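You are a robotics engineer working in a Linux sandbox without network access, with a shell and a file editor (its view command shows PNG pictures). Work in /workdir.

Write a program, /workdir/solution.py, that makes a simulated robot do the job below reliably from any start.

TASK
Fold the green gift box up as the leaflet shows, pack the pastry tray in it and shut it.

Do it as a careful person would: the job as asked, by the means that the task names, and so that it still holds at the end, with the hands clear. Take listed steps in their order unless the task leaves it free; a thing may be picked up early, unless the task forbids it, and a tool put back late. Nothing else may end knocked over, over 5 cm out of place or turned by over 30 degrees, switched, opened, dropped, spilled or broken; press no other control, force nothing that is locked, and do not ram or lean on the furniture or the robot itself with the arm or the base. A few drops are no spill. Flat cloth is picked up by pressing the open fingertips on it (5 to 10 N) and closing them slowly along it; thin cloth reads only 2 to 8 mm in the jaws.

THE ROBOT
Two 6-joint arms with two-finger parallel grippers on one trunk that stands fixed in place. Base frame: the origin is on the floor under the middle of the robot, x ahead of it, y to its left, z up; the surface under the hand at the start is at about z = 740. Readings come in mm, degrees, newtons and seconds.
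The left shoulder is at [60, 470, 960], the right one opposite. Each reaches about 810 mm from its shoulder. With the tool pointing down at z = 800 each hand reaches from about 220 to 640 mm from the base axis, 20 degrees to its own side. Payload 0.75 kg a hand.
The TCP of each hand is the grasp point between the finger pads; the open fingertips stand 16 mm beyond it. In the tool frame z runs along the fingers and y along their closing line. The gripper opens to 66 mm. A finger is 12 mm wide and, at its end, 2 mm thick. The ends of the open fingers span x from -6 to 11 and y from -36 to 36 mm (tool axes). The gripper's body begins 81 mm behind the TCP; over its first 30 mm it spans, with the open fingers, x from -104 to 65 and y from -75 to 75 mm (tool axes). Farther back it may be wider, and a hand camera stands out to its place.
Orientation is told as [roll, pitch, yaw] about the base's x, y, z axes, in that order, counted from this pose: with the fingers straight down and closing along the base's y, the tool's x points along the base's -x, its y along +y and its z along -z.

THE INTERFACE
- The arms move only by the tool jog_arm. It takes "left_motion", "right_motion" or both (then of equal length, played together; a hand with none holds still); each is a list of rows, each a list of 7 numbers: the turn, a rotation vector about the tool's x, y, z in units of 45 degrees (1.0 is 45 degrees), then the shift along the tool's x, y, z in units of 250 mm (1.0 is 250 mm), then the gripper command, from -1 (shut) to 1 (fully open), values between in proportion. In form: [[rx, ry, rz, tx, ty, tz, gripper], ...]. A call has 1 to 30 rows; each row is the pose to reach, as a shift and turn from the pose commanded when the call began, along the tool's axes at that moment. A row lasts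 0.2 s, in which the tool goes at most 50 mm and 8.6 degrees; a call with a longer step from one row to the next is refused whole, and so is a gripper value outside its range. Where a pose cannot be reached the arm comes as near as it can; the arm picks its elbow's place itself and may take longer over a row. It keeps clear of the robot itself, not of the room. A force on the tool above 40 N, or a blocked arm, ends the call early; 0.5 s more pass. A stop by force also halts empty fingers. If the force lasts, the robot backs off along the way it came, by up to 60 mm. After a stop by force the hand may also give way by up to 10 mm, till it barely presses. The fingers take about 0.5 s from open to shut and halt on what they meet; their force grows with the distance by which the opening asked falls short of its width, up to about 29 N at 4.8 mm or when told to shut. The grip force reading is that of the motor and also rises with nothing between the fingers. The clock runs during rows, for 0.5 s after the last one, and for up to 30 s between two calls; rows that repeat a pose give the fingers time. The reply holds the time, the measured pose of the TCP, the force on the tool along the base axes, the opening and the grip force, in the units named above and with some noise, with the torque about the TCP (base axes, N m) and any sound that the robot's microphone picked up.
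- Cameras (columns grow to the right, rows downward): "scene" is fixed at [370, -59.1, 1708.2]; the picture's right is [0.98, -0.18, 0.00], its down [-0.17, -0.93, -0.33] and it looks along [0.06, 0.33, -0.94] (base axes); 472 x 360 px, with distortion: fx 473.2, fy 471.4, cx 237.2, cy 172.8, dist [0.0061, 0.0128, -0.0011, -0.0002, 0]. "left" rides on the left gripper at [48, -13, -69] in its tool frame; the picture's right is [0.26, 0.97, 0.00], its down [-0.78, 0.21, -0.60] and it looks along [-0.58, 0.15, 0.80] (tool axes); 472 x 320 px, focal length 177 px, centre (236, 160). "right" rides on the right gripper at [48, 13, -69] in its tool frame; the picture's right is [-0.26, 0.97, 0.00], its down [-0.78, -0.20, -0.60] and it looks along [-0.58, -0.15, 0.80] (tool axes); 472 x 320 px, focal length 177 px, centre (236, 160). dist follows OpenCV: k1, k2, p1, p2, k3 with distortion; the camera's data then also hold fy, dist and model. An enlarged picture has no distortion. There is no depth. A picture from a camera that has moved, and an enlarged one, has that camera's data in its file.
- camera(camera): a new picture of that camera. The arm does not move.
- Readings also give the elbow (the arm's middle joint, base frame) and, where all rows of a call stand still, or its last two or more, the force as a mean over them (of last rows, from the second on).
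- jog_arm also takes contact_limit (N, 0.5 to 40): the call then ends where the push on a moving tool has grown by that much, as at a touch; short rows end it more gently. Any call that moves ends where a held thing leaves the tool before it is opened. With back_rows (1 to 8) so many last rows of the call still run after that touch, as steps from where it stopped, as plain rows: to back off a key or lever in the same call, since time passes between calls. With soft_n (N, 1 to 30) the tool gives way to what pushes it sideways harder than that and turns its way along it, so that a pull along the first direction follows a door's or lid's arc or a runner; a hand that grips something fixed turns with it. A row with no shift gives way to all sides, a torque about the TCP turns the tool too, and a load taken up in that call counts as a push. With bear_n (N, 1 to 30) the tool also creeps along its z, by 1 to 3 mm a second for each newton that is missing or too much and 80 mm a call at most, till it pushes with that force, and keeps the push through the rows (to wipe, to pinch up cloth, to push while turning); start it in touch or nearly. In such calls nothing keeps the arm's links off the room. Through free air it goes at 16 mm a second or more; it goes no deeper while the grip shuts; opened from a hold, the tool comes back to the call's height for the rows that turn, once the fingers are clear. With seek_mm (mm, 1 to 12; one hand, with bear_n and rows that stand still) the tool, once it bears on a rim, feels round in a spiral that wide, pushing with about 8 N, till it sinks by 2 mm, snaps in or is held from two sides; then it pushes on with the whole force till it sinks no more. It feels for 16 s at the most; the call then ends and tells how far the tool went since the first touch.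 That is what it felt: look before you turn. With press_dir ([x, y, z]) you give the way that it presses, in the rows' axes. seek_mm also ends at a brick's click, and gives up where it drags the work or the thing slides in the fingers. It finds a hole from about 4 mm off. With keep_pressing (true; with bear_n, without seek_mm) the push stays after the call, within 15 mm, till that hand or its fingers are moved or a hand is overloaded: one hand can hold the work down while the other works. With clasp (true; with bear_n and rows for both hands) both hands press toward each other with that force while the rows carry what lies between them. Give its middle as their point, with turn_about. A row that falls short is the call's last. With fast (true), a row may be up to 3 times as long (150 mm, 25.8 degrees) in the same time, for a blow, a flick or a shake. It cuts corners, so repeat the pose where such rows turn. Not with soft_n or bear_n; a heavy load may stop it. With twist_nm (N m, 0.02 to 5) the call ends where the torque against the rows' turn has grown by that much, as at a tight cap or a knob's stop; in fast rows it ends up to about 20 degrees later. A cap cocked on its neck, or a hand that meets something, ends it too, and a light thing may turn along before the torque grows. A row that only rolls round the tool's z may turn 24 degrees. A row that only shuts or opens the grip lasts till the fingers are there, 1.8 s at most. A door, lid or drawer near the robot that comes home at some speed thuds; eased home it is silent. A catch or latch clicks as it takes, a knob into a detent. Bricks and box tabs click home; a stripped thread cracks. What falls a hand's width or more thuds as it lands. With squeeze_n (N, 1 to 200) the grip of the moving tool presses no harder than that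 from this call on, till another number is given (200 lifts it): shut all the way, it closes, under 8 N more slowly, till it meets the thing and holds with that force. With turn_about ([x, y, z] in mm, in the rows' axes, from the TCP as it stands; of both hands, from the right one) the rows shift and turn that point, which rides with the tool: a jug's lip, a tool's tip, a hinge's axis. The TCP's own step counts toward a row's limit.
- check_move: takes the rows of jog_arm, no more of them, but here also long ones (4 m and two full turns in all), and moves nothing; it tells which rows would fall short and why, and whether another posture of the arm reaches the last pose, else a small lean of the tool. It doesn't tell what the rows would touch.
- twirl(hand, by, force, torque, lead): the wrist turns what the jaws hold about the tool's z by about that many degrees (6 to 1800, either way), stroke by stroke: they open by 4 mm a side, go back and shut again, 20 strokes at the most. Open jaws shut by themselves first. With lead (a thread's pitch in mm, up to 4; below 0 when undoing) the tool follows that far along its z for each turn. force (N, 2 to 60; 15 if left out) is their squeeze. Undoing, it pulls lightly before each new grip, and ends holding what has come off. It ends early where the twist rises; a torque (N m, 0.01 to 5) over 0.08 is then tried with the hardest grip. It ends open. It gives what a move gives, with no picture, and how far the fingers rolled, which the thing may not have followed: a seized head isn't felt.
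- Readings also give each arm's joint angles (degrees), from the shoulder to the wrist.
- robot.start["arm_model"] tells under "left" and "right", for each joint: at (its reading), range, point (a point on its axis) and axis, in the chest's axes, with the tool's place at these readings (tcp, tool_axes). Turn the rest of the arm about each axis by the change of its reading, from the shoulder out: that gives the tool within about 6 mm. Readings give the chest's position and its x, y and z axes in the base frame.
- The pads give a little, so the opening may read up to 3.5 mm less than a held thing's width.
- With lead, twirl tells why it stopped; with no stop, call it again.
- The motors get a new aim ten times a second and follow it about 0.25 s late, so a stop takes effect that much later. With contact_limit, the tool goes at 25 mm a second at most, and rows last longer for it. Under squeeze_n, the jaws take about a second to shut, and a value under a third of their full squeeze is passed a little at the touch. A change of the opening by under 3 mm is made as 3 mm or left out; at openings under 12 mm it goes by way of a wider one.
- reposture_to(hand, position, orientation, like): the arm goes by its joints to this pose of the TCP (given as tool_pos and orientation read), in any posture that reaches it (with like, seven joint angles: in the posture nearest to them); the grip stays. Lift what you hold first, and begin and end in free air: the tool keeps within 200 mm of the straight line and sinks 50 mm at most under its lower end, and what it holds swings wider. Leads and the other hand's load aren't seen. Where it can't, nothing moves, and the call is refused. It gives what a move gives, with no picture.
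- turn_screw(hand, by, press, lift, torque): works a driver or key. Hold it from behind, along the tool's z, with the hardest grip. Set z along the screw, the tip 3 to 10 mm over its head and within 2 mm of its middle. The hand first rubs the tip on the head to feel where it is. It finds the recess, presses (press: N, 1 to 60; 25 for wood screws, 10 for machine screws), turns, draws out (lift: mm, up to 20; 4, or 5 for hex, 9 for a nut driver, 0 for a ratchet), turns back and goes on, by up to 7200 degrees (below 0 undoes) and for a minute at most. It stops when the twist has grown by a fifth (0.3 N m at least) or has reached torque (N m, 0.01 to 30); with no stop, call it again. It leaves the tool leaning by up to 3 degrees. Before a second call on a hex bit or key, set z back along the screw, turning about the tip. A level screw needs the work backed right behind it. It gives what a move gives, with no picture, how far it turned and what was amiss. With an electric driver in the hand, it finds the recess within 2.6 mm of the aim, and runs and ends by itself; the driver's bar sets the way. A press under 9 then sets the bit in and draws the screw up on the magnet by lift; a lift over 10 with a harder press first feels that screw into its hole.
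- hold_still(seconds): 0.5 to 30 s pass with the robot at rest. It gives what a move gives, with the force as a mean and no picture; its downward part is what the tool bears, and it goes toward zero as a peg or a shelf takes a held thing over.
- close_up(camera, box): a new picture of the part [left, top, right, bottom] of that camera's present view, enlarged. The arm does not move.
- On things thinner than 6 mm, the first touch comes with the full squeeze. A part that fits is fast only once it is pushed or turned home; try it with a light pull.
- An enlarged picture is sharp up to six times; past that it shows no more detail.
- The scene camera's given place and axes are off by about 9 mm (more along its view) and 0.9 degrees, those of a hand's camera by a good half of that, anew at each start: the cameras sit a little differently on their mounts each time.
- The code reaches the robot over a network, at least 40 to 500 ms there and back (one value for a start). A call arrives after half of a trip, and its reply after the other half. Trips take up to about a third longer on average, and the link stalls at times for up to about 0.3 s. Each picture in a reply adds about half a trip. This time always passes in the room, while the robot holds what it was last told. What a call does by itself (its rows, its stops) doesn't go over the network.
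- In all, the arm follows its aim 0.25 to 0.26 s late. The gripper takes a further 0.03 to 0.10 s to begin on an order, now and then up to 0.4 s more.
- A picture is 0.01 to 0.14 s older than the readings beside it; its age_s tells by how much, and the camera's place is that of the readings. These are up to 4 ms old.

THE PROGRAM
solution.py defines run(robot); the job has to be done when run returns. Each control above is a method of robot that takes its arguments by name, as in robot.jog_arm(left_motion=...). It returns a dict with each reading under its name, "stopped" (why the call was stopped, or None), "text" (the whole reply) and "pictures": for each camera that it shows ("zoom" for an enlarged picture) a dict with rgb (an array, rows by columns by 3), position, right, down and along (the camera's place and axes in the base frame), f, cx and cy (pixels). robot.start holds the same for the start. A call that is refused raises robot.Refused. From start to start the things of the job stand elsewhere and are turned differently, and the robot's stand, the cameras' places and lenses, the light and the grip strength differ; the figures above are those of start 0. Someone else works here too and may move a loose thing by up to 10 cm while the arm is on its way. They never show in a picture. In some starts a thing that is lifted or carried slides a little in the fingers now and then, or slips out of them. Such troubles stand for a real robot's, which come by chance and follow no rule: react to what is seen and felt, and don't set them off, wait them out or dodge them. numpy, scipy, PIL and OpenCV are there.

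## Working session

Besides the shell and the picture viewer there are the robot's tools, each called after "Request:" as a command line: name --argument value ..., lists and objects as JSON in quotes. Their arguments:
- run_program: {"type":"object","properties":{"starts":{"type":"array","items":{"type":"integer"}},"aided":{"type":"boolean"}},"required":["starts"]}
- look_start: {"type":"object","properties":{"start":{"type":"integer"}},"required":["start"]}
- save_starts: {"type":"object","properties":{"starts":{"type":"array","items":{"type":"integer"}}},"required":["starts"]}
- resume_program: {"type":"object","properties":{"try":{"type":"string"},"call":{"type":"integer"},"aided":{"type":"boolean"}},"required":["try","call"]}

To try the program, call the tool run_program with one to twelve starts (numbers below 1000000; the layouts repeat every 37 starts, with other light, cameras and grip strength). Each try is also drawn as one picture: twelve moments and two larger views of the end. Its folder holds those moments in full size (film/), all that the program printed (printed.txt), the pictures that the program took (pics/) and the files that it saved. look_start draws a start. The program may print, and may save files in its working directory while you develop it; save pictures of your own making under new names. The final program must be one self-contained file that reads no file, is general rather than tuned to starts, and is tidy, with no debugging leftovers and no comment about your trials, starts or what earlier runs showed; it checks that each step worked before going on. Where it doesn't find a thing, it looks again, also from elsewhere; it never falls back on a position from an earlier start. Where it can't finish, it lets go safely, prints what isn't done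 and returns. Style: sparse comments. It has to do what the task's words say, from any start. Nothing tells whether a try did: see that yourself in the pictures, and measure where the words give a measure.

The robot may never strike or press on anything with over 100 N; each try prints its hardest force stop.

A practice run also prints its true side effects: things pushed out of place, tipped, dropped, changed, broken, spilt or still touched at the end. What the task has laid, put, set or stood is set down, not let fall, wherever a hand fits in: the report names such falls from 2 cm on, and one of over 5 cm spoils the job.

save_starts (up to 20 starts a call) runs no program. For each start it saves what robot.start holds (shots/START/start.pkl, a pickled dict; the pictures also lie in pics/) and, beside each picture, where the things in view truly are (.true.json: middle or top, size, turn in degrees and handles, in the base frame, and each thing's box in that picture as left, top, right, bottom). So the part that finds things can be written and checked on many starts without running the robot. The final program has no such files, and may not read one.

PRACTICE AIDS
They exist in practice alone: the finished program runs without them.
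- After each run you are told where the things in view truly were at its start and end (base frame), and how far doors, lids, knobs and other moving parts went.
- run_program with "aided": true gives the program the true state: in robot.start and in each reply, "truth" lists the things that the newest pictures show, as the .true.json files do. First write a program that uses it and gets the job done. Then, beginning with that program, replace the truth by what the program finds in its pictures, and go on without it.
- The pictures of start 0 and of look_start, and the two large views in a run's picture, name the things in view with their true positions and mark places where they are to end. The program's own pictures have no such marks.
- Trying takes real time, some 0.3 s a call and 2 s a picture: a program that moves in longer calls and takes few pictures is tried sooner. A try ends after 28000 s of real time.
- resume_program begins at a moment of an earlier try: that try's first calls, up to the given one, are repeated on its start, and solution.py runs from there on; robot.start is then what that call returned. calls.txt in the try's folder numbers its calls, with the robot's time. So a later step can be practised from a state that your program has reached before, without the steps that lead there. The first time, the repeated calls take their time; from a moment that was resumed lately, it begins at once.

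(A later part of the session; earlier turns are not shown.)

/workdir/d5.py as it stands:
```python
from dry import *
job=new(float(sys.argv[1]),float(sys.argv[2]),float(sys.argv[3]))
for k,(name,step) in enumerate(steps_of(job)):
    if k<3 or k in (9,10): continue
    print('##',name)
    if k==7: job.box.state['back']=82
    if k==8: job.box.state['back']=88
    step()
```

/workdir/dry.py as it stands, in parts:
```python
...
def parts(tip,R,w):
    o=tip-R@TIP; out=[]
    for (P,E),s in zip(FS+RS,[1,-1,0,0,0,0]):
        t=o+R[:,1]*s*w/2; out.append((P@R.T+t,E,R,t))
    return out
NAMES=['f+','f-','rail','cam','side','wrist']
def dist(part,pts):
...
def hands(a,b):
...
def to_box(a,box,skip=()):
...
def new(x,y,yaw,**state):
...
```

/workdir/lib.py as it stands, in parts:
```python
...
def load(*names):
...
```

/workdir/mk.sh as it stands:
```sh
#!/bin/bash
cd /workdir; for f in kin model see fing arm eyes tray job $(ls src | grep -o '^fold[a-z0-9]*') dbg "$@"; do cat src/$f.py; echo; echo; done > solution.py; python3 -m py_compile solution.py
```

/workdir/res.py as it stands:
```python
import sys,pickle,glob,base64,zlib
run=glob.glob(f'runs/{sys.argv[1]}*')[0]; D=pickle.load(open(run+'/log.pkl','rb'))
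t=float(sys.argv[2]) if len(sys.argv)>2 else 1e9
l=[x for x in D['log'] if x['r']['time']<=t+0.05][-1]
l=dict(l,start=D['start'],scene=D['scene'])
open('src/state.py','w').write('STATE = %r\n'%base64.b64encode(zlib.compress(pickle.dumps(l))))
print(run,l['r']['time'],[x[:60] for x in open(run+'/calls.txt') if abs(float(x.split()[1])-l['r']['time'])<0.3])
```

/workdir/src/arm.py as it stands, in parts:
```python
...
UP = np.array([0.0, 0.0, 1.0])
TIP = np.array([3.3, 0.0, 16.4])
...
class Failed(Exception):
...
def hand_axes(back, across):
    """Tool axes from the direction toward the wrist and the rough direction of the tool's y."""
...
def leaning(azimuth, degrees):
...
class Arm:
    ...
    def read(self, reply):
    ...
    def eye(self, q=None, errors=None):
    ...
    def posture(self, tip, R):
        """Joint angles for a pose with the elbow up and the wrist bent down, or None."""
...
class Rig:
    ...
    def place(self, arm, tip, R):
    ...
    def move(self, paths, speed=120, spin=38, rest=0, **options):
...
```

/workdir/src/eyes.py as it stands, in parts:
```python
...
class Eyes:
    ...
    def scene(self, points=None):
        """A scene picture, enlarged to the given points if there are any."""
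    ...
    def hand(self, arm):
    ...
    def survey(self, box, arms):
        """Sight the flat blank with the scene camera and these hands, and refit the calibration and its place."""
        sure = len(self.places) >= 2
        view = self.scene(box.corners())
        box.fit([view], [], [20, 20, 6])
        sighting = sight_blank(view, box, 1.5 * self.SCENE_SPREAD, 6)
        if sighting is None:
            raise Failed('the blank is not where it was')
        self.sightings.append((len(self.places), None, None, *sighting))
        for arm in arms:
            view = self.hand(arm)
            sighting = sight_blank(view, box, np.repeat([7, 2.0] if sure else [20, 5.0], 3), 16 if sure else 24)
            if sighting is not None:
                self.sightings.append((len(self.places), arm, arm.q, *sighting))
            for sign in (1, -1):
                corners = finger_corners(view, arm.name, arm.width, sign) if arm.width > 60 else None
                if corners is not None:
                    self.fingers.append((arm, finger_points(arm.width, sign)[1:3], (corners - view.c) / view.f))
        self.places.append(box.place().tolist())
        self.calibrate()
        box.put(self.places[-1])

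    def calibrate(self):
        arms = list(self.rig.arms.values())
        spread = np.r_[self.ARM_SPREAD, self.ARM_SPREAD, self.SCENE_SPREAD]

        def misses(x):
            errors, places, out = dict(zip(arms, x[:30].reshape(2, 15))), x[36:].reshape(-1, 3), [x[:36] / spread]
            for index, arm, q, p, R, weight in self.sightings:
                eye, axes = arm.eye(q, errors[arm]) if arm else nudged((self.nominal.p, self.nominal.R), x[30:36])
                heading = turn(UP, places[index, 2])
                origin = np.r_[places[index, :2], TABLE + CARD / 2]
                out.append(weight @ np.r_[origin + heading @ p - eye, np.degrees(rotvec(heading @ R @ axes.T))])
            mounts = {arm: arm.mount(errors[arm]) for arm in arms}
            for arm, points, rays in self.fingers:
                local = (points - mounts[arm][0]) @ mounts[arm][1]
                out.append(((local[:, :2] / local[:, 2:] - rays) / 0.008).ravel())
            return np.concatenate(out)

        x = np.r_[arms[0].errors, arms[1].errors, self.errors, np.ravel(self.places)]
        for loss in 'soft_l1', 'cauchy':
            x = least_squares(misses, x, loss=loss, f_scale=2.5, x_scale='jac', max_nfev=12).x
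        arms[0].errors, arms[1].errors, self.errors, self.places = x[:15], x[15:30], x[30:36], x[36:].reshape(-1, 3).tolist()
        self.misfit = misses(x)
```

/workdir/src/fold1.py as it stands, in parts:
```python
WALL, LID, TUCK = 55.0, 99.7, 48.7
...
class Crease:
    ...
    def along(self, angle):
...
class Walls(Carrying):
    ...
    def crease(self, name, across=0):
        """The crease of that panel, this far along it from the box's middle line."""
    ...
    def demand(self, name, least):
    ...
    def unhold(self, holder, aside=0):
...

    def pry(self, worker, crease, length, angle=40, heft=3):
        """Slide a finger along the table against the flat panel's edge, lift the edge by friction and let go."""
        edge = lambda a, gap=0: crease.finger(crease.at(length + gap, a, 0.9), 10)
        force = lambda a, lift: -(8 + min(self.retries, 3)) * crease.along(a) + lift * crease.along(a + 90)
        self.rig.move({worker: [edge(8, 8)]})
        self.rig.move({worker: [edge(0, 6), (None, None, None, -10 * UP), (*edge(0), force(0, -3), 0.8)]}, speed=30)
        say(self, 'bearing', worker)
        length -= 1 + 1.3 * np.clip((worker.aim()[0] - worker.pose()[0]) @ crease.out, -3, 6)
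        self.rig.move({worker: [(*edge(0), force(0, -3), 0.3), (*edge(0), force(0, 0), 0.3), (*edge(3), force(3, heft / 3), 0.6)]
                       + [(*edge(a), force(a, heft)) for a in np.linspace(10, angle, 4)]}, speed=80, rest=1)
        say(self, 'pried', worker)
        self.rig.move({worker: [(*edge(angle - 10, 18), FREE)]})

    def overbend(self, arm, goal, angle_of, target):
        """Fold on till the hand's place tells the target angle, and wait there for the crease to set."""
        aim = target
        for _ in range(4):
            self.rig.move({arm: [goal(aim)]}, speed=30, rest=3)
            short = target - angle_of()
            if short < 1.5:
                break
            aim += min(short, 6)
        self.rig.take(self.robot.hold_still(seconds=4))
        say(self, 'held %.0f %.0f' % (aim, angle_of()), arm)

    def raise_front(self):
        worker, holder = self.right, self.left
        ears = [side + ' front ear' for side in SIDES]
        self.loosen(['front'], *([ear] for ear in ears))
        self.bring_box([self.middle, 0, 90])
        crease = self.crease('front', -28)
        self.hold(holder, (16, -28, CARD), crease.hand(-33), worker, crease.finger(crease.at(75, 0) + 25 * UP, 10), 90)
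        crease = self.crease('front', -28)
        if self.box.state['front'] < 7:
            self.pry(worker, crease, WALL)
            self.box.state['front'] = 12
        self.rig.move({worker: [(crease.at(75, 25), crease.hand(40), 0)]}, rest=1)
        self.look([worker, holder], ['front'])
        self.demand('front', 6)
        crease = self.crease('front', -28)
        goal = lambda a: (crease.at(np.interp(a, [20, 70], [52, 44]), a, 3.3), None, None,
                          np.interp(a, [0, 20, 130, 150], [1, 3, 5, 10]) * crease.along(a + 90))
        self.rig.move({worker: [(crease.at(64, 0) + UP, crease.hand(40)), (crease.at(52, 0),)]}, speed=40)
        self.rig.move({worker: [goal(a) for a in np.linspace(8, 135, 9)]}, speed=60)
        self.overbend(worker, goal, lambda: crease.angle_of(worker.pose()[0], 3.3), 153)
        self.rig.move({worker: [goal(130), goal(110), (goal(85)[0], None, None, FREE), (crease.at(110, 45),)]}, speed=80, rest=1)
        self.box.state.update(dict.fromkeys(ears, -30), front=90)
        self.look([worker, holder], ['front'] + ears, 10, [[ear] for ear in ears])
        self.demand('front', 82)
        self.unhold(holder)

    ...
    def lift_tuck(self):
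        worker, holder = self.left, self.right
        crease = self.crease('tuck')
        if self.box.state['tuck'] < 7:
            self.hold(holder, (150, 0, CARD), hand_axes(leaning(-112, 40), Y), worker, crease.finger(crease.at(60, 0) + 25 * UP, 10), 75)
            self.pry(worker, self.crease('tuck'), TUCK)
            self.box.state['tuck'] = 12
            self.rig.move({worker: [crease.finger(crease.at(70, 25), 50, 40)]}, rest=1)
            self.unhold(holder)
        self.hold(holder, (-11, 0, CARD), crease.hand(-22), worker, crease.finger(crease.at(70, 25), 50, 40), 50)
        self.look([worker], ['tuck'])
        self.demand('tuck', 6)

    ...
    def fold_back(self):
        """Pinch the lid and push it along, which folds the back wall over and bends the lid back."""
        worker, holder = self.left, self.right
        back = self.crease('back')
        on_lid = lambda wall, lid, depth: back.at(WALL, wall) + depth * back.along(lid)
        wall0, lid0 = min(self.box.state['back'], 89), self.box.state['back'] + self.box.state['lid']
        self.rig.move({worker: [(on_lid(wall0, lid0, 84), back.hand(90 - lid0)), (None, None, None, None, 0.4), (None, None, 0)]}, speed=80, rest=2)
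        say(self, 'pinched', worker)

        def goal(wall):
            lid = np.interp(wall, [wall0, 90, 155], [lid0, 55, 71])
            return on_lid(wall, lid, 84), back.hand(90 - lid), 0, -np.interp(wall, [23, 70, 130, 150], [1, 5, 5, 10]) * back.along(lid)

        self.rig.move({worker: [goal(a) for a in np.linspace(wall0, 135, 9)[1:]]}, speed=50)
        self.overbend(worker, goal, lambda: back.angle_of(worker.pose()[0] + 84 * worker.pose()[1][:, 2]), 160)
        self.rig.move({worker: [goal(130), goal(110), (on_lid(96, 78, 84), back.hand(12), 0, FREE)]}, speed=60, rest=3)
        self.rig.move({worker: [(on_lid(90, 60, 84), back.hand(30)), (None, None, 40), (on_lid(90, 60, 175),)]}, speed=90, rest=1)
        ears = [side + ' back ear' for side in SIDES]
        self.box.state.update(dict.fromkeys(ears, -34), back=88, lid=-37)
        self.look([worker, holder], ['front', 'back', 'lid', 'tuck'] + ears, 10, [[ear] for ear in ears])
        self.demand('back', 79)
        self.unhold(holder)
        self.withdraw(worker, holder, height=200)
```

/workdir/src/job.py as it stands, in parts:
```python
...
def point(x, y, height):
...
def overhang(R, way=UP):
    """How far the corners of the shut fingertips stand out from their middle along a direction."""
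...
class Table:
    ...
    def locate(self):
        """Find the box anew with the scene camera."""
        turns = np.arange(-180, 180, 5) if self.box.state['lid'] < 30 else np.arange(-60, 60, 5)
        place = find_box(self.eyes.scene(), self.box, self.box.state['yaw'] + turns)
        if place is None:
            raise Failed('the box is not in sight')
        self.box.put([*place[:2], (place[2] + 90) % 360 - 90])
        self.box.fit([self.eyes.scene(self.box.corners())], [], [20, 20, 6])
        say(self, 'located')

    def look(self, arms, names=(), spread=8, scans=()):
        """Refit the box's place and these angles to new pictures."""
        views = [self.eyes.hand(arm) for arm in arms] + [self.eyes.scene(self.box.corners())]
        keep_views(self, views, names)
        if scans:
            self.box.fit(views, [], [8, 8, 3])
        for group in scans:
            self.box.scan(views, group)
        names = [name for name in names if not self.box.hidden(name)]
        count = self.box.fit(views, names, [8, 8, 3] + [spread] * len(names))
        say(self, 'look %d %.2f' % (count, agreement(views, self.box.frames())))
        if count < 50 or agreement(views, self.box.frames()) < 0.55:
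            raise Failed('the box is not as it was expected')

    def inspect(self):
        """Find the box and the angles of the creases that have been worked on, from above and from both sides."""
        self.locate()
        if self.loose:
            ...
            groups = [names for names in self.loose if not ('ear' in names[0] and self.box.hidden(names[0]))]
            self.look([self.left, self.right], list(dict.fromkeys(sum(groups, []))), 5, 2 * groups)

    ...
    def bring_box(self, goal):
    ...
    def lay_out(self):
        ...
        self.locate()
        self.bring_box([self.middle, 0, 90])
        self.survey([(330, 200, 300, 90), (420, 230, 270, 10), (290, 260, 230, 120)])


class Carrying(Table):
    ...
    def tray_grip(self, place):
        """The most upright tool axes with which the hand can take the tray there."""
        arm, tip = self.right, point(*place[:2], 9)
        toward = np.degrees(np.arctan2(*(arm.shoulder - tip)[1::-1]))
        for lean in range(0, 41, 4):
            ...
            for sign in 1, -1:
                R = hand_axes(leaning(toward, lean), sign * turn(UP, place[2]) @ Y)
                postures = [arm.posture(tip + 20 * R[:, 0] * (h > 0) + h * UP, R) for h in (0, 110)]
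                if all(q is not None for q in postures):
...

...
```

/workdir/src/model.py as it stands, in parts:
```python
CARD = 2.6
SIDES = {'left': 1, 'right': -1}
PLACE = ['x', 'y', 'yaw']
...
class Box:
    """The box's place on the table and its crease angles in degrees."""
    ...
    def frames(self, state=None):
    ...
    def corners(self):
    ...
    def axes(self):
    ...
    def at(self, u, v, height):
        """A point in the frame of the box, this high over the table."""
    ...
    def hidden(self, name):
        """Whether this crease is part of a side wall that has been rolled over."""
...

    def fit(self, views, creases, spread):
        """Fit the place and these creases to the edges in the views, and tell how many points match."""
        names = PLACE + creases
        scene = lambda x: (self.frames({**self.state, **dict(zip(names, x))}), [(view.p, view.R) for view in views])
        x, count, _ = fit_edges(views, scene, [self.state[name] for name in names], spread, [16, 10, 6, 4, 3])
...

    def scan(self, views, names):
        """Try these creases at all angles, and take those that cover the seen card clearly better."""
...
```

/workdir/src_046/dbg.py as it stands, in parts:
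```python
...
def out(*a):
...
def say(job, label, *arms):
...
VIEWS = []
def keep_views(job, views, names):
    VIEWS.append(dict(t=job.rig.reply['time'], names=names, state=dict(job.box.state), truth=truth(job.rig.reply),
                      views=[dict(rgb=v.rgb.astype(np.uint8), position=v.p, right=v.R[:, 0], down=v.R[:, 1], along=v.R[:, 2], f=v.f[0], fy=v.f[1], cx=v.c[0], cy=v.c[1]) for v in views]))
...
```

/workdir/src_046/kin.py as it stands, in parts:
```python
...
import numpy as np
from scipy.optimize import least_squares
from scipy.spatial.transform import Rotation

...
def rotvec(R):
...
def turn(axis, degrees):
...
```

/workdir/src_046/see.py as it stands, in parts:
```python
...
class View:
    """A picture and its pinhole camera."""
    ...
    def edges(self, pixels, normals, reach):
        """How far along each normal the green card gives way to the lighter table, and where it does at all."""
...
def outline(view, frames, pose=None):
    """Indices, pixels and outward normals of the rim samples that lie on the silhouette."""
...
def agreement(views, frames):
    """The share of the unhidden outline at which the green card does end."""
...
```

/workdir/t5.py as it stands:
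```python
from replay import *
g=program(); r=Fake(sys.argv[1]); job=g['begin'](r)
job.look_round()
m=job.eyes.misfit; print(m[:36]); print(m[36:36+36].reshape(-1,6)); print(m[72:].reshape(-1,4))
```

```bash
cd /workdir && cat > src/e.py <<'EOF'
def script(job):
    arm = job.right
    p0, R0 = arm.cmd
    def probe(tip, R):
        p = tip - R @ TIP
        row = np.r_[rotvec(R0.T @ R) / (np.pi / 4), R0.T @ (p - p0) / 250, 1].tolist()
        t = job.robot.check_move(right_motion=[row])['text']
        m = re.search(r'short by (\d+)', t)
        probe.last = t
        return int(m[1]) if m else 0
    for y in -284, -120:
      for yaw in 0, 68, -68:
        for lean in -15, 0, 15, 30:
            R = hand_axes(leaning(0, lean), turn(UP, yaw) @ Y)
            out(y, 'yaw', yaw, 'lean', lean, [[probe(point(x, y, h), R) for x in (225, 240, 255)] for h in (10, 16, 22)])
    out(probe.last)
EOF
python3 res.py 048_start14 20 && ./mk.sh state e
```

```text
runs/048_start14 17.4 ['13 17.4 s jog_arm\n', '14 17.6 s camera\n']
```

Request:
resume_program --try "048_start14" --call 13

```text
start 14: the program ran to its end; ended at 61 s after 216 calls; force stops 0; side effects: none; picture: runs/049_start14/film.png
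truly, at the start (base frame, mm): green gift box middle [362.0, -15.0, 741.0], turned -121.0 degrees; pastry tray middle [243.0, -284.0, 754.0], turned -112.0 degrees; green gift box inside top [365.0, -17.0, 743.0], turned -121.0 degrees; green gift box right lid wing middle [446.0, -179.0, 741.0], turned to 0.0 degrees (shut 90.0, open 0.0); green gift box right back ear middle [373.0, -147.0, 741.0], turned to 0.0 degrees (shut 90.0, open 0.0); green gift box right inner wall middle [271.0, -167.0, 741.0], turned to -0.0 degrees (shut 90.0, open 0.0); green gift box front wall middle [294.0, 26.0, 741.0], turned to 0.0 degrees (shut 90.0, open 0.0); green gift box left front ear middle [350.0, 117.0, 741.0], turned to -0.0 degrees (shut 90.0, open 0.0); green gift box right wall top middle [286.0, -141.0, 741.0], turned to -0.0 degrees (shut 90.0, open 0.0); green gift box right outer wall middle [302.0, -114.0, 741.0], turned to -0.0 degrees (shut 90.0, open 0.0); green gift box right front ear middle [240.0, -67.0, 741.0], turned to -0.0 degrees (shut 90.0, open 0.0); green gift box left outer wall middle [421.0, 85.0, 741.0], turned to -0.0 degrees (shut 90.0, open 0.0); green gift box left wall top middle [437.0, 111.0, 741.0], turned to -0.0 degrees (shut 90.0, open 0.0); green gift box tuck flap middle [559.0, -133.0, 741.0], turned to -0.0 degrees (shut 90.0, open 0.0); green gift box lid middle [496.0, -95.0, 741.0], turned to -0.0 degrees (shut 90.0, open 0.0); green gift box left inner wall middle [452.0, 137.0, 741.0], turned to -0.0 degrees (shut 90.0, open 0.0)
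truly, at the end (base frame, mm): green gift box middle [362.0, -15.0, 741.0], turned -121.0 degrees; pastry tray middle [243.0, -284.0, 754.0], turned -112.0 degrees; green gift box inside top [365.0, -17.0, 743.0], turned -121.0 degrees; green gift box right lid wing middle [446.0, -179.0, 741.0], turned to 0.0 degrees (shut 90.0, open 0.0); green gift box right inner wall middle [271.0, -167.0, 741.0], turned to -0.0 degrees (shut 90.0, open 0.0); green gift box right back ear middle [373.0, -147.0, 741.0], turned to 0.0 degrees (shut 90.0, open 0.0); green gift box right wall top middle [286.0, -141.0, 741.0], turned to -0.0 degrees (shut 90.0, open 0.0); green gift box right outer wall middle [302.0, -114.0, 741.0], turned to -0.0 degrees (shut 90.0, open 0.0); green gift box left front ear middle [350.0, 117.0, 741.0], turned to -0.0 degrees (shut 90.0, open 0.0); green gift box left inner wall middle [452.0, 137.0, 741.0], turned to -0.0 degrees (shut 90.0, open 0.0); green gift box left wall top middle [437.0, 111.0, 741.0], turned to -0.0 degrees (shut 90.0, open 0.0); green gift box left outer wall middle [421.0, 85.0, 741.0], turned to -0.0 degrees (shut 90.0, open 0.0); green gift box tuck flap middle [559.0, -133.0, 741.0], turned to -0.0 degrees (shut 90.0, open 0.0); green gift box lid middle [496.0, -95.0, 741.0], turned to -0.0 degrees (shut 90.0, open 0.0); nougat tin middle [730.0, -450.0, 770.0], turned -115.0 degrees
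truly, parts that move: green gift box right lid wing turns from 90 (shut) to 0 (open) degrees: 0 at the start, 0 to 0 on the way, 0 at the end; green gift box right back ear turns from 90 (shut) to 0 (open) degrees: 0 at the start, 0 to 0 on the way, 0 at the end; green gift box right inner wall turns from 90 (shut) to 0 (open) degrees: -0 at the start, -0 to -0 on the way, -0 at the end; green gift box front wall turns from 90 (shut) to 0 (open) degrees: 0 at the start, 0 to 0 on the way, 0 at the end; green gift box left front ear turns from 90 (shut) to 0 (open) degrees: -0 at the start, -0 to -0 on the way, -0 at the end; green gift box right wall top turns from 90 (shut) to 0 (open) degrees: -0 at the start, -0 to -0 on the way, -0 at the end; green gift box right outer wall turns from 90 (shut) to 0 (open) degrees: -0 at the start, -0 to -0 on the way, -0 at the end; green gift box right front ear turns from 90 (shut) to 0 (open) degrees: -0 at the start, -0 to -0 on the way, -0 at the end
```

```bash
cd /workdir && cat runs/049*/log.txt
```

```text
-284 yaw 0 lean -15 [[23, 23, 12], [15, 15, 7], [7, 7, 0]]
-284 yaw 0 lean 0 [[3, 0, 0], [0, 0, 0], [0, 0, 0]]
-284 yaw 0 lean 15 [[0, 0, 0], [0, 0, 0], [0, 0, 0]]
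-284 yaw 0 lean 30 [[0, 0, 0], [0, 0, 0], [0, 0, 0]]
-284 yaw 68 lean -15 [[59, 44, 22], [53, 40, 16], [48, 36, 10]]
-284 yaw 68 lean 0 [[35, 7, 0], [31, 7, 0], [28, 7, 0]]
-284 yaw 68 lean 15 [[0, 0, 0], [0, 0, 0], [0, 0, 0]]
-284 yaw 68 lean 30 [[0, 0, 0], [0, 0, 0], [0, 0, 0]]
-284 yaw -68 lean -15 [[57, 43, 22], [52, 39, 17], [47, 36, 10]]
-284 yaw -68 lean 0 [[35, 5, 0], [32, 5, 0], [28, 5, 0]]
-284 yaw -68 lean 15 [[0, 0, 0], [0, 0, 0], [0, 0, 0]]
-284 yaw -68 lean 30 [[0, 0, 0], [0, 0, 0], [0, 0, 0]]
-120 yaw 0 lean -15 [[29, 29, 15], [20, 19, 7], [9, 9, 0]]
-120 yaw 0 lean 0 [[0, 0, 0], [0, 0, 0], [0, 0, 0]]
-120 yaw 0 lean 15 [[0, 0, 0], [0, 0, 0], [0, 0, 0]]
-120 yaw 0 lean 30 [[0, 0, 0], [0, 0, 0], [0, 0, 0]]
-120 yaw 68 lean -15 [[78, 59, 32], [72, 56, 22], [66, 49, 15]]
-120 yaw 68 lean 0 [[49, 9, 0], [44, 9, 0], [38, 9, 0]]
-120 yaw 68 lean 15 [[0, 0, 0], [0, 0, 0], [0, 0, 0]]
-120 yaw 68 lean 30 [[0, 0, 0], [0, 0, 0], [0, 0, 0]]
-120 yaw -68 lean -15 [[76, 57, 31], [71, 54, 23], [65, 50, 15]]
-120 yaw -68 lean 0 [[48, 8, 0], [42, 8, 0], [38, 8, 0]]
-120 yaw -68 lean 15 [[0, 0, 0], [0, 0, 0], [0, 0, 0]]
-120 yaw -68 lean 30 [[0, 0, 0], [0, 0, 0], [0, 0, 0]]
every row is in reach
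```

```bash
cd /workdir && cat > d7.py <<'EOF'
from dry import *
job=new(360,0,90,front=80,left_front_ear=-27,right_front_ear=-27)
back=job.crease('back'); u,v,_=job.box.axes().T
for side_lean,hv,wv,ld,lean in [(0,0,0,71,22),(20,0,20,70,22),(25,0,20,70,22),(20,-10,20,70,22),(25,-10,25,70,20),(30,0,15,70,20),(0,-30,30,70,22)]:
  s=''
  for wall in (150,158,164):
    job.box.state.update({'back':wall,'lid':ld-wall,'left back ear':-60,'right back ear':-60})
    R=turn(u,side_lean)@back.hand(-lean)
    H=parts(job.box.at(-11,hv,CARD)+overhang(R)*UP,R,0)
    W=parts(back.at(WALL,wall)+84*back.along(ld)+wv*v,back.hand(90-ld),2)
    s+=' %.0f %s'%hands(H,W)
  q=job.right.posture(job.box.at(-11,hv,CARD),R)
  print(side_lean,hv,wv,ld,s,to_box(H,job.box,['base']),np.degrees(q), R[:,2])
EOF
python3 d7.py
```

```text
0 0 0 71  6 rail/f- 3 rail/f- 3 rail/f- [(0, 'front', 'f-'), (7, 'back', 'f+'), (7, 'lid', 'f+'), (8, 'tuck', 'rail')] [51.2 44.4 84.8 23.8 35.7 33.6] [ 0.   0.4 -0.9]
20 0 20 70  17 rail/f- 14 rail/f- 12 rail/f- [(-5, 'front', 'f-'), (4, 'lid', 'rail'), (5, 'right wing', 'rail'), (7, 'back', 'f+')] [45.5 53.6 68.7 34.5 59.8 31. ] [-0.3  0.4 -0.9]
25 0 20 70  28 rail/f- 25 rail/f- 22 rail/f- [(-6, 'front', 'f-'), (3, 'lid', 'rail'), (3, 'right wing', 'rail'), (7, 'back', 'f+')] [44.3 56.6 63.9 36.5 65.8 31.9] [-0.4  0.4 -0.8]
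20 -10 20 70  27 rail/f- 24 rail/f- 22 rail/f- [(-5, 'front', 'f-'), (4, 'right wing', 'rail'), (5, 'lid', 'rail'), (7, 'back', 'f+')] [44.7 54.9 65.9 33.9 61.4 31.4] [-0.3  0.4 -0.9]
25 -10 25 70  33 side/f+ 31 side/f- 29 side/f- [(-4, 'front', 'f-'), (-1, 'right wing', 'rail'), (2, 'lid', 'rail'), (4, 'tuck', 'rail')] [44.  59.1 58.2 33.9 69.7 34.4] [-0.4  0.3 -0.9]
30 0 15 70  33 rail/f- 29 side/f+ 27 rail/f- [(-6, 'front', 'f-'), (-1, 'right wing', 'rail'), (0, 'lid', 'rail'), (4, 'tuck', 'rail')] [43.6 61.1 56.  36.5 74.  35.1] [-0.5  0.3 -0.8]
0 -30 30 70  14 rail/f- 11 rail/f- 8 rail/f- [(0, 'front', 'f-'), (7, 'back', 'f+'), (7, 'lid', 'f+'), (9, 'tuck', 'rail')] [48.6 47.4 78.5 23.  39.5 32.6] [ 0.   0.4 -0.9]
```

```bash
cd /workdir && python3 - <<'EOF'
def sub(f, a, b):
    s=open('src/'+f).read(); assert s.count(a)==1,(f,a,s.count(a)); open('src/'+f,'w').write(s.replace(a,b))
sub('fold1.py',"""np.linspace(wall0, 135, 9)[1:]]}, speed=50)
""","""np.linspace(wall0, 128, 8)[1:]]}, speed=50)
        self.unhold(holder, 70)
        self.rig.move({worker: [goal(140)]}, speed=40)
""")
sub('fold1.py',"""        self.demand('back', 79)
        self.unhold(holder)
""","""        self.demand('back', 79)
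""")
sub('fold1.py',"""            aim += min(short, 6)
""","""            aim = min(aim + short, aim + 6, target + 12)
""")
sub('fold1.py',"""        self.bring_box([self.middle, 0, 90])
        crease = self.crease('front', -28)
""","""        if self.box.state['front'] > 83:
            return
        self.bring_box([self.middle, 0, 90])
        crease = self.crease('front', -28)
""")
sub('fold1.py',"""        self.bring_box([self.middle, 0, 90])
        state = self.box.state
""","""        if self.box.state['back'] > 82 and self.box.state['lid'] < -25:
            return
        self.bring_box([self.middle, 0, 90])
        state = self.box.state
""")
sub('job.py',"""        \"\"\"The most upright tool axes with which the hand can take the tray there.\"\"\"
""","""        \"\"\"The most upright tool axes with which the hand can take the tray there, clear of the robot's body.\"\"\"
""")
sub('job.py',"""                R = hand_axes(leaning(toward, lean), sign * turn(UP, place[2]) @ Y)
""","""                R = hand_axes(leaning(toward, lean) + np.interp(tip[0], [210, 295], [0.45, 0]) * X, sign * turn(UP, place[2]) @ Y)
""")
sub('dbg.py',"def keep_views(job, views, names):\n    VIEWS.append(dict(t=job.rig.reply['time'], names=names,","def keep_views(job, views, names, spread, scans):\n    VIEWS.append(dict(t=job.rig.reply['time'], names=names, spread=spread, scans=scans, loose=list(job.loose),")
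sub('job.py',"keep_views(self, views, names)","keep_views(self, views, names, spread, scans)")
EOF
python3 d5.py 360 0 90; cat t4.py
```

```text
## raise the front wall
  5.9 holding | l q4 31 reach 473 lim 25(j1) low 45 | r q4 47 reach 479 lim 32(j1) low 101 | hands 42 rail/rail
  9.2 bearing | r q4 46 reach 486 lim 27(j1) low 75 | hands 25 rail/rail
 11.7 pried | r q4 46 reach 497 lim 27(j1) low 75 | hands 20 rail/rail
 19.9 held 153 153 | r q4 31 reach 497 lim 28(j1) low 28 | hands 21 rail/rail
## raise the back wall
 29.6 holding | l q4 31 reach 471 lim 25(j1) low 45 | r q4 21 reach 553 lim 10(j1) low 25 | hands 21 rail/rail
 32.9 bearing | l q4 32 reach 366 lim 43(j1) low 75 | hands 14 rail/rail
 35.2 pried | l q4 32 reach 374 lim 43(j1) low 75 | hands 8 rail/rail
 44.2 holding | l q4 33 reach 374 lim 43(j1) low 51 | r q4 18 reach 553 lim 10(j1) low 25 | hands 8 rail/rail
 48.4 tuck pinched | l q4 48 reach 315 lim 37(j1) low 22 | hands 161 f+/rail
 57.3 pinched | l q4 41 reach 474 lim 44(j1) low 68 | hands 77 f-/rail
 66.1 held 160 160 | l q4 38 reach 486 lim 37(j1) low 68 | r q4 36 reach 483 lim 26(j1) low 61 | hands 29 f+/rail
## fold the right ears
 83.8 turned | l q4 41 reach 488 lim 37(j1) low 160 | r q4 37 reach 565 lim 15(j1) low 112 | hands 69 rail/rail
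 94.3 holding | l q4 47 reach 463 lim 26(j1) low 49 | r q4 39 reach 578 lim 15(j1) low 63 | hands 158 side/rail
101.4 swept | l q4 21 reach 480 lim 22(j1) low 34 | hands 28 rail/rail
111.9 swept | l q4 21 reach 486 lim 23(j1) low 33 | hands 28 rail/rail
## fold the left ears
120.8 holding | l q4 31 reach 490 lim 23(j1) low 42 | r q4 39 reach 486 lim 26(j1) low 49 | hands 30 rail/rail
127.9 swept | r q4 21 reach 480 lim 22(j1) low 34 | hands 28 rail/rail
138.4 swept | r q4 21 reach 486 lim 23(j1) low 33 | hands 28 rail/rail
## lock the left wall
147.3 holding | l q4 39 reach 499 lim 24(j1) low 63 | r q4 32 reach 486 lim 23(j1) low 42 | hands 30 rail/rail
154.4 squared | r q4 26 reach 422 lim 37(j1) low 61 | hands 70 rail/f-
162.2 bearing | r q4 26 reach 426 lim 35(j1) low 61 | hands 72 rail/f+
164.8 pried | r q4 39 reach 443 lim 35(j1) low 75 | hands 89 rail/rail
174.1 rolled | r q4 31 reach 464 lim 31(j1) low 7 | hands 20 rail/rail
178.2 pinched | l q4 40 reach 495 lim 24(j1) low 63 | r q4 40 reach 511 lim 24(j1) low 78 | hands 20 rail/rail
181.7 borne | r q4 62 reach 520 lim 22(j1) low 84 | hands 65 rail/wrist
194.3 pressed | r q4 58 reach 520 lim 22(j1) low 84 | hands 54 rail/rail
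## lock the right wall
204.0 holding | l q4 44 reach 467 lim 38(j1) low 116 | r q4 40 reach 513 lim 24(j1) low 63 | hands 54 rail/rail
207.3 bearing | l q4 39 reach 426 lim 35(j1) low 75 | hands 104 rail/rail
209.9 pried | l q4 39 reach 443 lim 35(j1) low 75 | hands 89 rail/rail
219.1 rolled | l q4 31 reach 464 lim 31(j1) low 7 | hands 20 rail/rail
223.2 pinched | l q4 40 reach 511 lim 24(j1) low 78 | r q4 40 reach 495 lim 24(j1) low 63 | hands 20 rail/rail
226.7 borne | l q4 62 reach 520 lim 22(j1) low 84 | hands 65 wrist/rail
239.4 pressed | l q4 58 reach 520 lim 22(j1) low 84 | hands 54 rail/rail
## fold the left wing
258.8 held 149 148 | l q4 28 reach 513 lim 30(j1) low 133 | r q4 21 reach 467 lim 37(j2) low 117 | hands 52 cam/rail
## fold the right wing
281.6 held 149 148 | l q4 21 reach 422 lim 37(j2) low 117 | r q4 28 reach 422 lim 46(j1) low 130 | hands 52 cam/rail
## fold the tuck
296.1 holding | l q4 33 reach 432 lim 39(j1) low 89 | r q4 28 reach 422 lim 51(j4) low 157 | hands 52 rail/cam
305.6 tuck bent | r q4 31 reach 525 lim 15(j1) low 77 | hands 66 rail/cam
## shut the lid
316.6 holding | l q4 33 reach 432 lim 39(j1) low 89 | r q4 33 reach 525 lim 15(j1) low 77 | hands 66 rail/cam
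322.2 half shut | r q4 25 reach 510 lim 28(j1) low 107 | hands 81 rail/rail
323.3 tuck in | r q4 56 reach 542 lim 17(j1) low 77 | hands 76 f+/f-
329.9 pressed | r q4 40 reach 542 lim 17(j1) low 77 | hands 71 rail/cam
from dry import *
import glob,time
for r in ['039','040','042','043','044','045']:
    V=pickle.load(open(glob.glob(f'runs/{r}*/views.pkl')[0],'rb'))
    for d in V[::2]:
        views=[View(v) for v in d['views']]
        box=Box(0,0,0,TABLE); box.state.update(d['state'])
        n,_=box.fit(views,['x','y','yaw']+d['names'],[8,8,3]+[8]*len(d['names']),[16,10,6,4,3])
        s='%s %5.1f n%d ag %.2f'%(r,d['t'],n,agreement(views,box.frames()))+str([round(agreement([v],box.frames()),2) for v in views]).replace('np.float64','')
        good=dict(box.state)
        for dx,dy in [(25,0),(0,40),(-70,50)]:
            box.state=dict(good,x=good['x']+dx,y=good['y']+dy)
            n,_=box.fit(views,['x','y','yaw']+d['names'],[8,8,3]+[8]*len(d['names']),[16,10,6,4,3])
            s+=' | off %.0f n%d %.2f'%(np.hypot(box.state['x']-good['x'],box.state['y']-good['y']),n,agreement(views,box.frames()))
        print(s)
```

```bash
cd /workdir && cat > t8.py <<'EOF'
from dry import *
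import time
NAME={'front':'front wall','back':'back wall','lid':'lid','tuck':'tuck flap'}
for s in SIDES:
    NAME.update({f'{s} front ear':f'{s} front ear',f'{s} back ear':f'{s} back ear',f'{s} wing':f'{s} lid wing',f'{s} outer':f'{s} outer wall'})
SH=lambda n:''.join(w[0] for w in n.split()) if ' ' in n else n
def err(box,T,names):
    return ' '.join('%s%+.0f'%(SH(n),box.state[n]-T[NAME[n]]['now']) for n in names if n in NAME and NAME[n] in T and abs(box.state[n]-T[NAME[n]]['now'])>4)
def groups(names):
    g=[x for x in (['front'],['back','lid'],['lid','tuck']) if all(n in names for n in x)]
    return g+[[n] for n in names if 'ear' in n or 'wing' in n]+[[s+' outer',s+' top'] for s in SIDES if s+' outer' in names]
if __name__=='__main__':
  for r in sys.argv[1:]:
    V=pickle.load(open(glob.glob(f'runs/{r}*/views.pkl')[0],'rb'))
    for d in V:
        if len(d['views'])<3 or len(d['names'])<7 : continue
        views=[View(v) for v in d['views']]; s='%s %3.0f'%(r,d['t']); g=groups(d['names']); N=d['names']
        for plan in ('p s s f5','s f8 s f5','s s f10 f6','p s f10 s f10 f5'):
            box=Box(0,0,0); box.state.update(d['state']); t0=time.time()
            for op in plan.split():
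                if op=='p': box.fit(views,[],[8,8,3])
                elif op=='s':
                    for x in g: box.scan(views,x)
                else:
                    n=[k for k in N if not box.hidden(k)]; box.fit(views,n,[8,8,3]+[int(op[1:])]*len(n))
            s+=' | %.2f %s'%(agreement(views,box.frames()),err(box,d['truth'],N))
        print(s,flush=True)
EOF
(python3 t8.py 048_start9 047 > /tmp/a.txt & python3 t8.py 048_start23 048_start0 > /tmp/b.txt; wait); cat /tmp/a.txt /tmp/b.txt
```

```text
048_start9 228 | 0.83 lfe+12 back-13 lid+19 lbe+14 rbe+15 | 0.89 back-7 lid+12 tuck-6 lbe+10 rbe+12 | 0.90 back-8 lid+13 tuck-7 lbe+11 rbe+17 | 0.88 back-9 lid+15 tuck-8 lbe+11 rbe+17
048_start9 269 | 0.86 tuck+8 lbe+13 rbe+15 | 0.86 tuck+7 lbe+10 rbe+16 | 0.86 tuck+7 lbe+10 rbe+12 | 0.88 tuck+5 lbe+10 rbe+17
048_start9 318 | 0.89 back-8 lid+14 tuck-6 lbe+17 rbe+20 | 0.89 back-8 lid+14 tuck-7 lbe+18 rbe+20 | 0.88 back-8 lid+14 tuck-8 lbe+14 rbe+20 | 0.89 back-8 lid+14 tuck-8 lbe+19 rbe+21
048_start9 381 | 0.88 back-6 lid+11 tuck-5 lbe+18 | 0.88 back-8 lid+13 tuck-7 lbe+19 | 0.88 back-8 lid+13 tuck-7 lbe+19 | 0.88 back-8 lid+14 tuck-7 lbe+19
047 405 | 0.98  | 0.97 tuck-4 | 0.96 tuck-5 | 0.95 tuck-6
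047 434 | 0.96  | 0.95 tuck-6 | 0.95 tuck-6 | 0.95 tuck-6
047 606 | 0.84 lid-5 | 0.82 lid-5 | 0.82 lid-5 | 0.82 lid-5
048_start23 180 | 0.93 lbe+19 rbe+19 | 0.94 lbe+19 rbe+19 | 0.94 lbe+19 rbe+19 | 0.94 lbe+19 rbe+19
048_start23 236 | 0.91 rbe+19 | 0.92 rbe+19 | 0.92 lbe+20 rbe+19 | 0.91 rbe+21
048_start23 293 | 0.93 rbe+19 | 0.92 rbe+19 | 0.92 rbe+19 | 0.92 rbe+19
048_start23 349 | 0.92 rbe+19 | 0.92 rbe+19 | 0.92 rbe+19 | 0.92 rbe+19
048_start0 292 | 0.82 lfe-10 lbe+17 | 0.87  | 0.87  | 0.87 
048_start0 508 | 0.94  | 0.95  | 0.94  | 0.94 
048_start0 541 | 0.95  | 0.95  | 0.94  | 0.94 
048_start0 728 | 0.70 lid-6 | 0.70 lid-6 | 0.70 lid-6 | 0.70 lid-6
```

```bash
cd /workdir && cat > t9.py <<'EOF'
from t8 import *
from PIL import Image
r,t=sys.argv[1],float(sys.argv[2])
V=pickle.load(open(glob.glob(f'runs/{r}*/views.pkl')[0],'rb')); d=min(V,key=lambda d:abs(d['t']-t))
views=[View(v) for v in d['views']]; box=Box(0,0,0); box.state.update(d['state']); N=d['names']
if len(sys.argv)>3:
    for n,k in NAME.items():
        if k in d['truth']: box.state[n]=d['truth'][k]['now']
    box.fit(views,[],[8,8,3]); box.fit(views,[],[8,8,3])
else:
    for _ in range(2):
        for x in d.get('scans',groups(N)): box.scan(views,x)
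        n=[k for k in N if not box.hidden(k)]; box.fit(views,n,[8,8,3]+[8]*len(n))
print(agreement(views,box.frames()),[round(agreement([v],box.frames()),2) for v in views],err(box,d['truth'],list(NAME)),box.place())
tiles=[]
for v in views:
    _,px,nm=outline(v,box.frames()); im=cv2.resize(v.rgb.astype(np.uint8),None,fx=2,fy=2,interpolation=cv2.INTER_CUBIC)
    gap,seen=v.edges(px,nm,4) if len(px) else ([],[])
    for p,s in zip(px,seen): cv2.circle(im,tuple((2*p).astype(int)),1,(255,0,0) if s else (0,0,255),-1)
    c=np.clip(2*px.mean(0) if len(px) else [472,320],[280,280],np.array(im.shape[1::-1])-280).astype(int)
    tiles.append(im[c[1]-280:c[1]+280,c[0]-280:c[0]+280])
Image.fromarray(np.hstack(tiles)).save('v/a.png')
EOF
python3 t9.py 048_start9 318; python3 t9.py 048_start9 318 true
```

```text
0.8885793871866295 [np.float64(0.76), np.float64(0.92), np.float64(0.9)] back-8 lid+14 tuck-8 lbe+19 rbe+20 [354.1  -9.8  88.6]
0.899171270718232 [np.float64(0.72), np.float64(0.93), np.float64(0.95)]  [354.1  -9.6  88.6]
```

View /workdir/v/a.png

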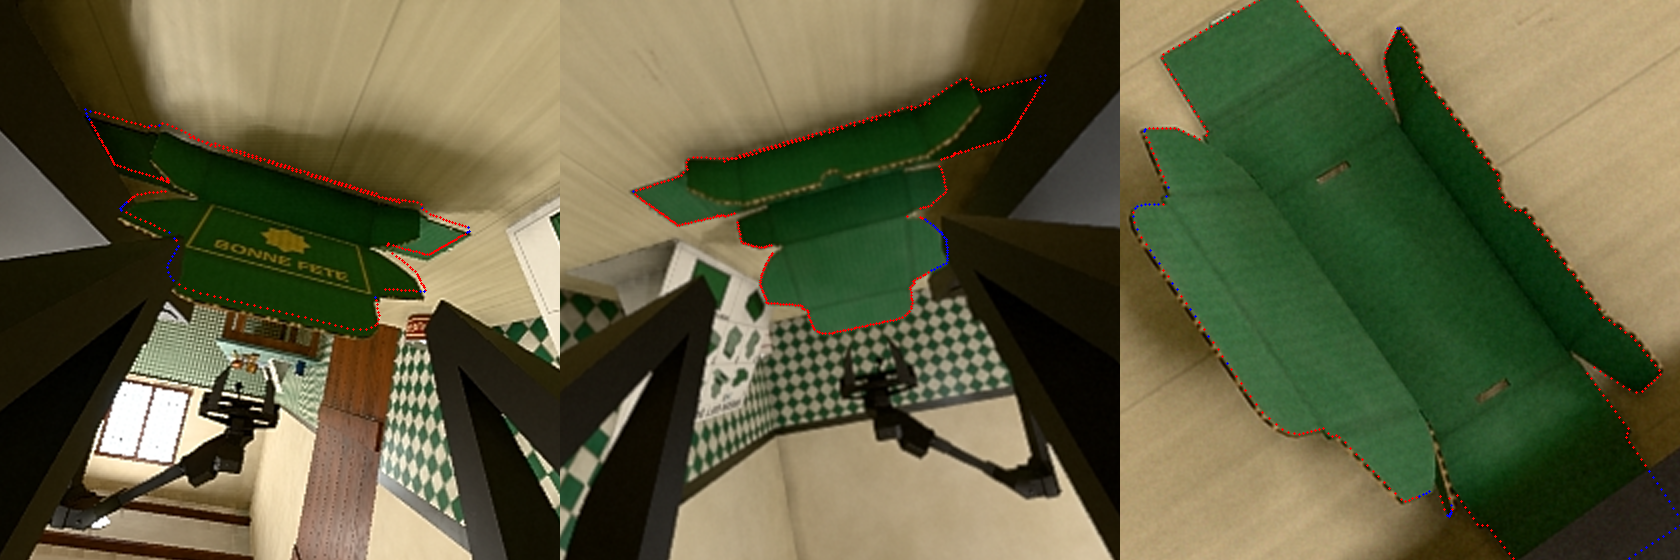

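```bash
cd /workdir && python3 - <<'EOF'
def sub(f, a, b):
    s=open('src/'+f).read(); assert s.count(a)==1,(f,a,s.count(a)); open('src/'+f,'w').write(s.replace(a,b))
s=open('src/job.py').read()
a=s.index("        if scans:\n"); b=s.index("    def inspect(self)")
s=s[:a]+'''        if scans:
            self.box.fit(views)
        for _ in range(2 if scans else 1):
            for group in scans:
                self.box.scan(views, group)
            count = self.box.fit(views, names, spread)
        if agreement(views, self.box.frames()) < 0.7:
            count = self.box.fit(views, sum(self.loose, []), 4)
        say(self, 'look %d %.2f' % (count, agreement(views, self.box.frames())))
        if count < 50 or agreement(views, self.box.frames()) < 0.55:
            raise Failed('the box is not as it was expected')

'''+s[b:]
open('src/job.py','w').write(s)
sub('job.py',"list(dict.fromkeys(sum(groups, []))), 5, 2 * groups)","sum(groups, []), 5, groups)")
sub('job.py',"[self.eyes.scene(self.box.corners())], [], [20, 20, 6])","[self.eyes.scene(self.box.corners())], drift=20)")
sub('eyes.py',"box.fit([view], [], [20, 20, 6])","box.fit([view], drift=20)")
sub('model.py',"""    def fit(self, views, creases, spread):
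        \"\"\"Fit the place and these creases to the edges in the views, and tell how many points match.\"\"\"
        names = PLACE + creases
""","""    def fit(self, views, creases=(), spread=8, drift=8):
        \"\"\"Fit the place and these creases to the edges in the views, and tell how many points match.\"\"\"
        creases = [name for name in dict.fromkeys(creases) if not self.hidden(name)]
        names, spread = PLACE + creases, [drift, drift, drift / 3] + [spread] * len(creases)
""")
sub('fold1.py',"""        self.box.state.update(dict.fromkeys(ears, -30), front=90)
""","")
sub('fold1.py',"""np.linspace(8, 135, 9)]}, speed=60)
""","""np.linspace(8, 135, 9)]}, speed=60)
        self.box.state.update(dict.fromkeys(ears, -26), front=88)
""")
sub('fold1.py',"""        ears = [side + ' back ear' for side in SIDES]
        self.box.state.update(dict.fromkeys(ears, -34), back=88, lid=-37)
""","")
sub('fold1.py',"""        self.unhold(holder, 70)
""","""        ears = [side + ' back ear' for side in SIDES]
        self.box.state.update(dict.fromkeys(ears, -34), back=88, lid=-38)
        self.unhold(holder, 70)
""")
sub('fold1.py',"(150, 0, CARD)","(146, 0, CARD)")
sub('fold1.py',"length, angle=40, heft=3)","length, angle=38, heft=3)")
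EOF
printf 'def script(job):\n    chain(job)\n' > src/e.py && ./mk.sh e && python3 d5.py 360 0 90 | sed -n 6,14p; python3 t5.py 048_start14 | head -30
```

```text
## raise the back wall
 29.6 holding | l q4 31 reach 471 lim 25(j1) low 45 | r q4 20 reach 549 lim 11(j1) low 25 | hands 25 rail/rail
 32.9 bearing | l q4 32 reach 366 lim 43(j1) low 75 | hands 18 rail/rail
 35.2 pried | l q4 32 reach 374 lim 43(j1) low 75 | hands 11 rail/rail
 44.2 holding | l q4 33 reach 374 lim 43(j1) low 51 | r q4 17 reach 549 lim 11(j1) low 25 | hands 11 rail/rail
 48.4 tuck pinched | l q4 48 reach 315 lim 37(j1) low 22 | hands 161 f+/rail
 57.3 pinched | l q4 41 reach 474 lim 44(j1) low 68 | hands 77 f-/rail
 66.1 held 160 160 | l q4 38 reach 486 lim 37(j1) low 68 | r q4 36 reach 483 lim 26(j1) low 61 | hands 29 f+/rail
## fold the right ears
  3.2 located | box 362,-15,741 y-31 t0 tray 243,-284,754 y-112 t0  | est 387.6,-29.1 y-31.4 
  6.8 survey | box 362,-15,741 y-31 t0 tray 243,-284,754 y-112 t0  | est 385.3,-26.9 y-31.3 
     n 3 4 misfit 10.877645745307811
 11.9 survey | box 362,-15,741 y-31 t0 tray 243,-284,754 y-112 t0  | est 362.2,-16.8 y-31.4 
     n 6 8 misfit 2.4456638390179597
[ 0.8  0.2 -0.4 -0.8 -0.1 -1.5  0.  -0.2 -0.2  0.5  0.6 -0.2 -0.3  0.1 -0.1 -0.6  0.2 -0.4  0.3  1.3  0.5  0.6 -0.1  0.1 -0.7 -0.3  0.8 -0.3 -0.3  0.3 -2.4  0.7  0.5  0.5  0.7  0. ]
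[[-0.5 -0.  -0.1 -0.1 -0.2  0. ]
 [ 0.2  0.  -0.  -0.   0.2 -0.3]
 [ 0.1  0.   0.  -0.2 -0.   0.2]
 [ 0.2  0.2  0.1 -0.1 -0.  -0.2]
 [-0.2 -0.1 -0.  -0.  -0.1  0.3]
 [ 0.  -0.  -0.   0.2  0.3  0. ]]
[[ 0.2 -0.1  0.  -0.2]
 [ 0.1 -0.1 -0.2 -0.4]
 [-0.1  0.2 -0.   0. ]
 [-0.1 -0.3  0.   0. ]
 [ 0.2 -0.2 -0.   0.1]
 [ 0.2  0.1 -0.2  0.7]
 [ 0.1  0.2 -0.1 -0.2]
 [-0.   0.2  0.1 -0.2]]
```

```bash
cd /workdir && python3 - <<'EOF'
def sub(f, a, b):
    s=open('src/'+f).read(); assert s.count(a)==1,(f,a,s.count(a)); open('src/'+f,'w').write(s.replace(a,b))
sub('eyes.py',"""            return np.concatenate(out)
""","""            return out
""")
sub('eyes.py',"""        for loss in 'soft_l1', 'cauchy':
            x = least_squares(misses, x, loss=loss, f_scale=2.5, x_scale='jac', max_nfev=12).x
""","""        for scale in 200, 40, 15, 8, 5, 5:
            parts = misses(x)
            miss = np.concatenate(parts)
            weight = np.concatenate([np.full(len(part), 1 / (1 + part @ part / scale ** 2)) for part in parts])
            weight[:36] = 1
            J = np.array([(np.concatenate(misses(x + step)) - miss) / 0.01 for step in 0.01 * np.eye(len(x))]).T
            x = x - np.linalg.lstsq(weight[:, None] * J, weight * miss, rcond=None)[0]
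""")
sub('eyes.py',"self.misfit = misses(x)","self.misfit = np.concatenate(misses(x))")
sub('kin.py',"from scipy.optimize import least_squares\n","")
EOF
./mk.sh e; for r in 048_start14 048_start0 048_start9 048_start23 046_start5; do python3 t5.py $r | grep -v '^ *\[' | cut -c1-24,60-150 | tr '\n' ' '; echo; done
```

```text
  3.2 located | box 362,-112 t0  | est 387.6,-29.1 y-31.4    6.8 survey | box 362,-112 t0  | est 364.5,-17.0 y-30.9       n 3 4 misfit 1.7312  11.9 survey | box 362,-112 t0  | est 363.3,-16.7 y-31.3       n 6 8 misfit 2.0376 
  4.0 located | box 371,152 t0  | est 371.3,242.5 y-26.5    8.4 survey | box 371,252 t0  | est 376.9,238.2 y-26.6       n 3 2 misfit 1.6715  14.1 survey | box 371,252 t0  | est 374.7,238.4 y-26.4       n 6 4 misfit 1.7181 
  3.6 located | box 243,47 t0  | est 248.0,196.9 y-3.0    7.6 survey | box 243,27 t0  | est 243.5,215.1 y-2.6       n 3 4 misfit 1.1130  13.2 survey | box 243,27 t0  | est 245.0,220.4 y-3.1       n 6 7 misfit 1.4620 
  3.1 located | box 395,51 t0  | est 396.8,118.8 y92.3    6.4 survey | box 395,11 t0  | est 397.3,114.1 y92.5       n 3 4 misfit 3.4758  10.9 survey | box 395,11 t0  | est 396.0,114.4 y92.7       n 6 8 misfit 3.2487 
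  3.2 located | box 323,t0  | est 311.6,5.7 y8.0    6.9 survey | box 323,20  | est 317.4,18.8 y7.7       n 3 4 misfit 1.7893 Traceback (most recent call last):
  File "/workdir/t5.py", line 3, in <module>
    job.look_round()
    ~~~~~~~~~~~~~~^^
  File "<string>", line 870, in look_round
  File "<string>", line 862, in survey
  File "<string>", line 657, in survey
  File "<string>", line 642, in scene
  File "/workdir/replay.py", line 19, in close_up
    f=s.pics.pop(0); assert 'zoom' in f,f; return dict(pictures={'zoom':loadpic(f)})
                            ^^^^^^^^^^^
AssertionError: /workdir/runs/046_start5/pics/017_scene.png
```

```bash
cd /workdir && ./lg 046_start5 0 40 | cut -c1-170 | head -14; ls runs/046_start5/pics | grep png | head -14 | tr '\n' ' '
```

```text
== runs/046_start5
## 0 find the box t=0
 3 located | 323,24 y8 | est 311,5 y8 
 6 survey | 323,24 y8 | est 317,18 y7 
 n 3 4 misfit 1.8757426391029857
 ** FAILED the right hand cannot reach [317 -156 847]
 19 located | 323,24 y8 | est 317,18 y7 
 24 look 703 0.93 | 323,24 y8 | est 317,18 y7 F=3 B=5 lid=-4 tuck=-7 LFe=4 LBe=2 Lo=2 Li=3 RFe=2 RBe=4 Rw=2 Ri=4
 36 located | 323,24 y8 | est 317,18 y7 F=3 B=5 lid=-4 tuck=-7 LFe=4 LBe=2 Lo=2 Li=3 RFe=2 RBe=4 Rw=2 Ri=4
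 40 survey | 323,24 y8 | est 315,20 y7 F=3 B=5 lid=-4 tuck=-7 LFe=4 LBe=2 Lo=2 Li=3 RFe=2 RBe=4 Rw=2 Ri=4
 n 6 8 misfit 3.9636990590930092
000_left.png 000_right.png 000_scene.png 003_scene.png 004_zoom.png 006_zoom.png 007_left.png 008_right.png 017_scene.png 018_zoom.png 020_left.png 021_right.png 023_zoom.png 027_scene.png 
```

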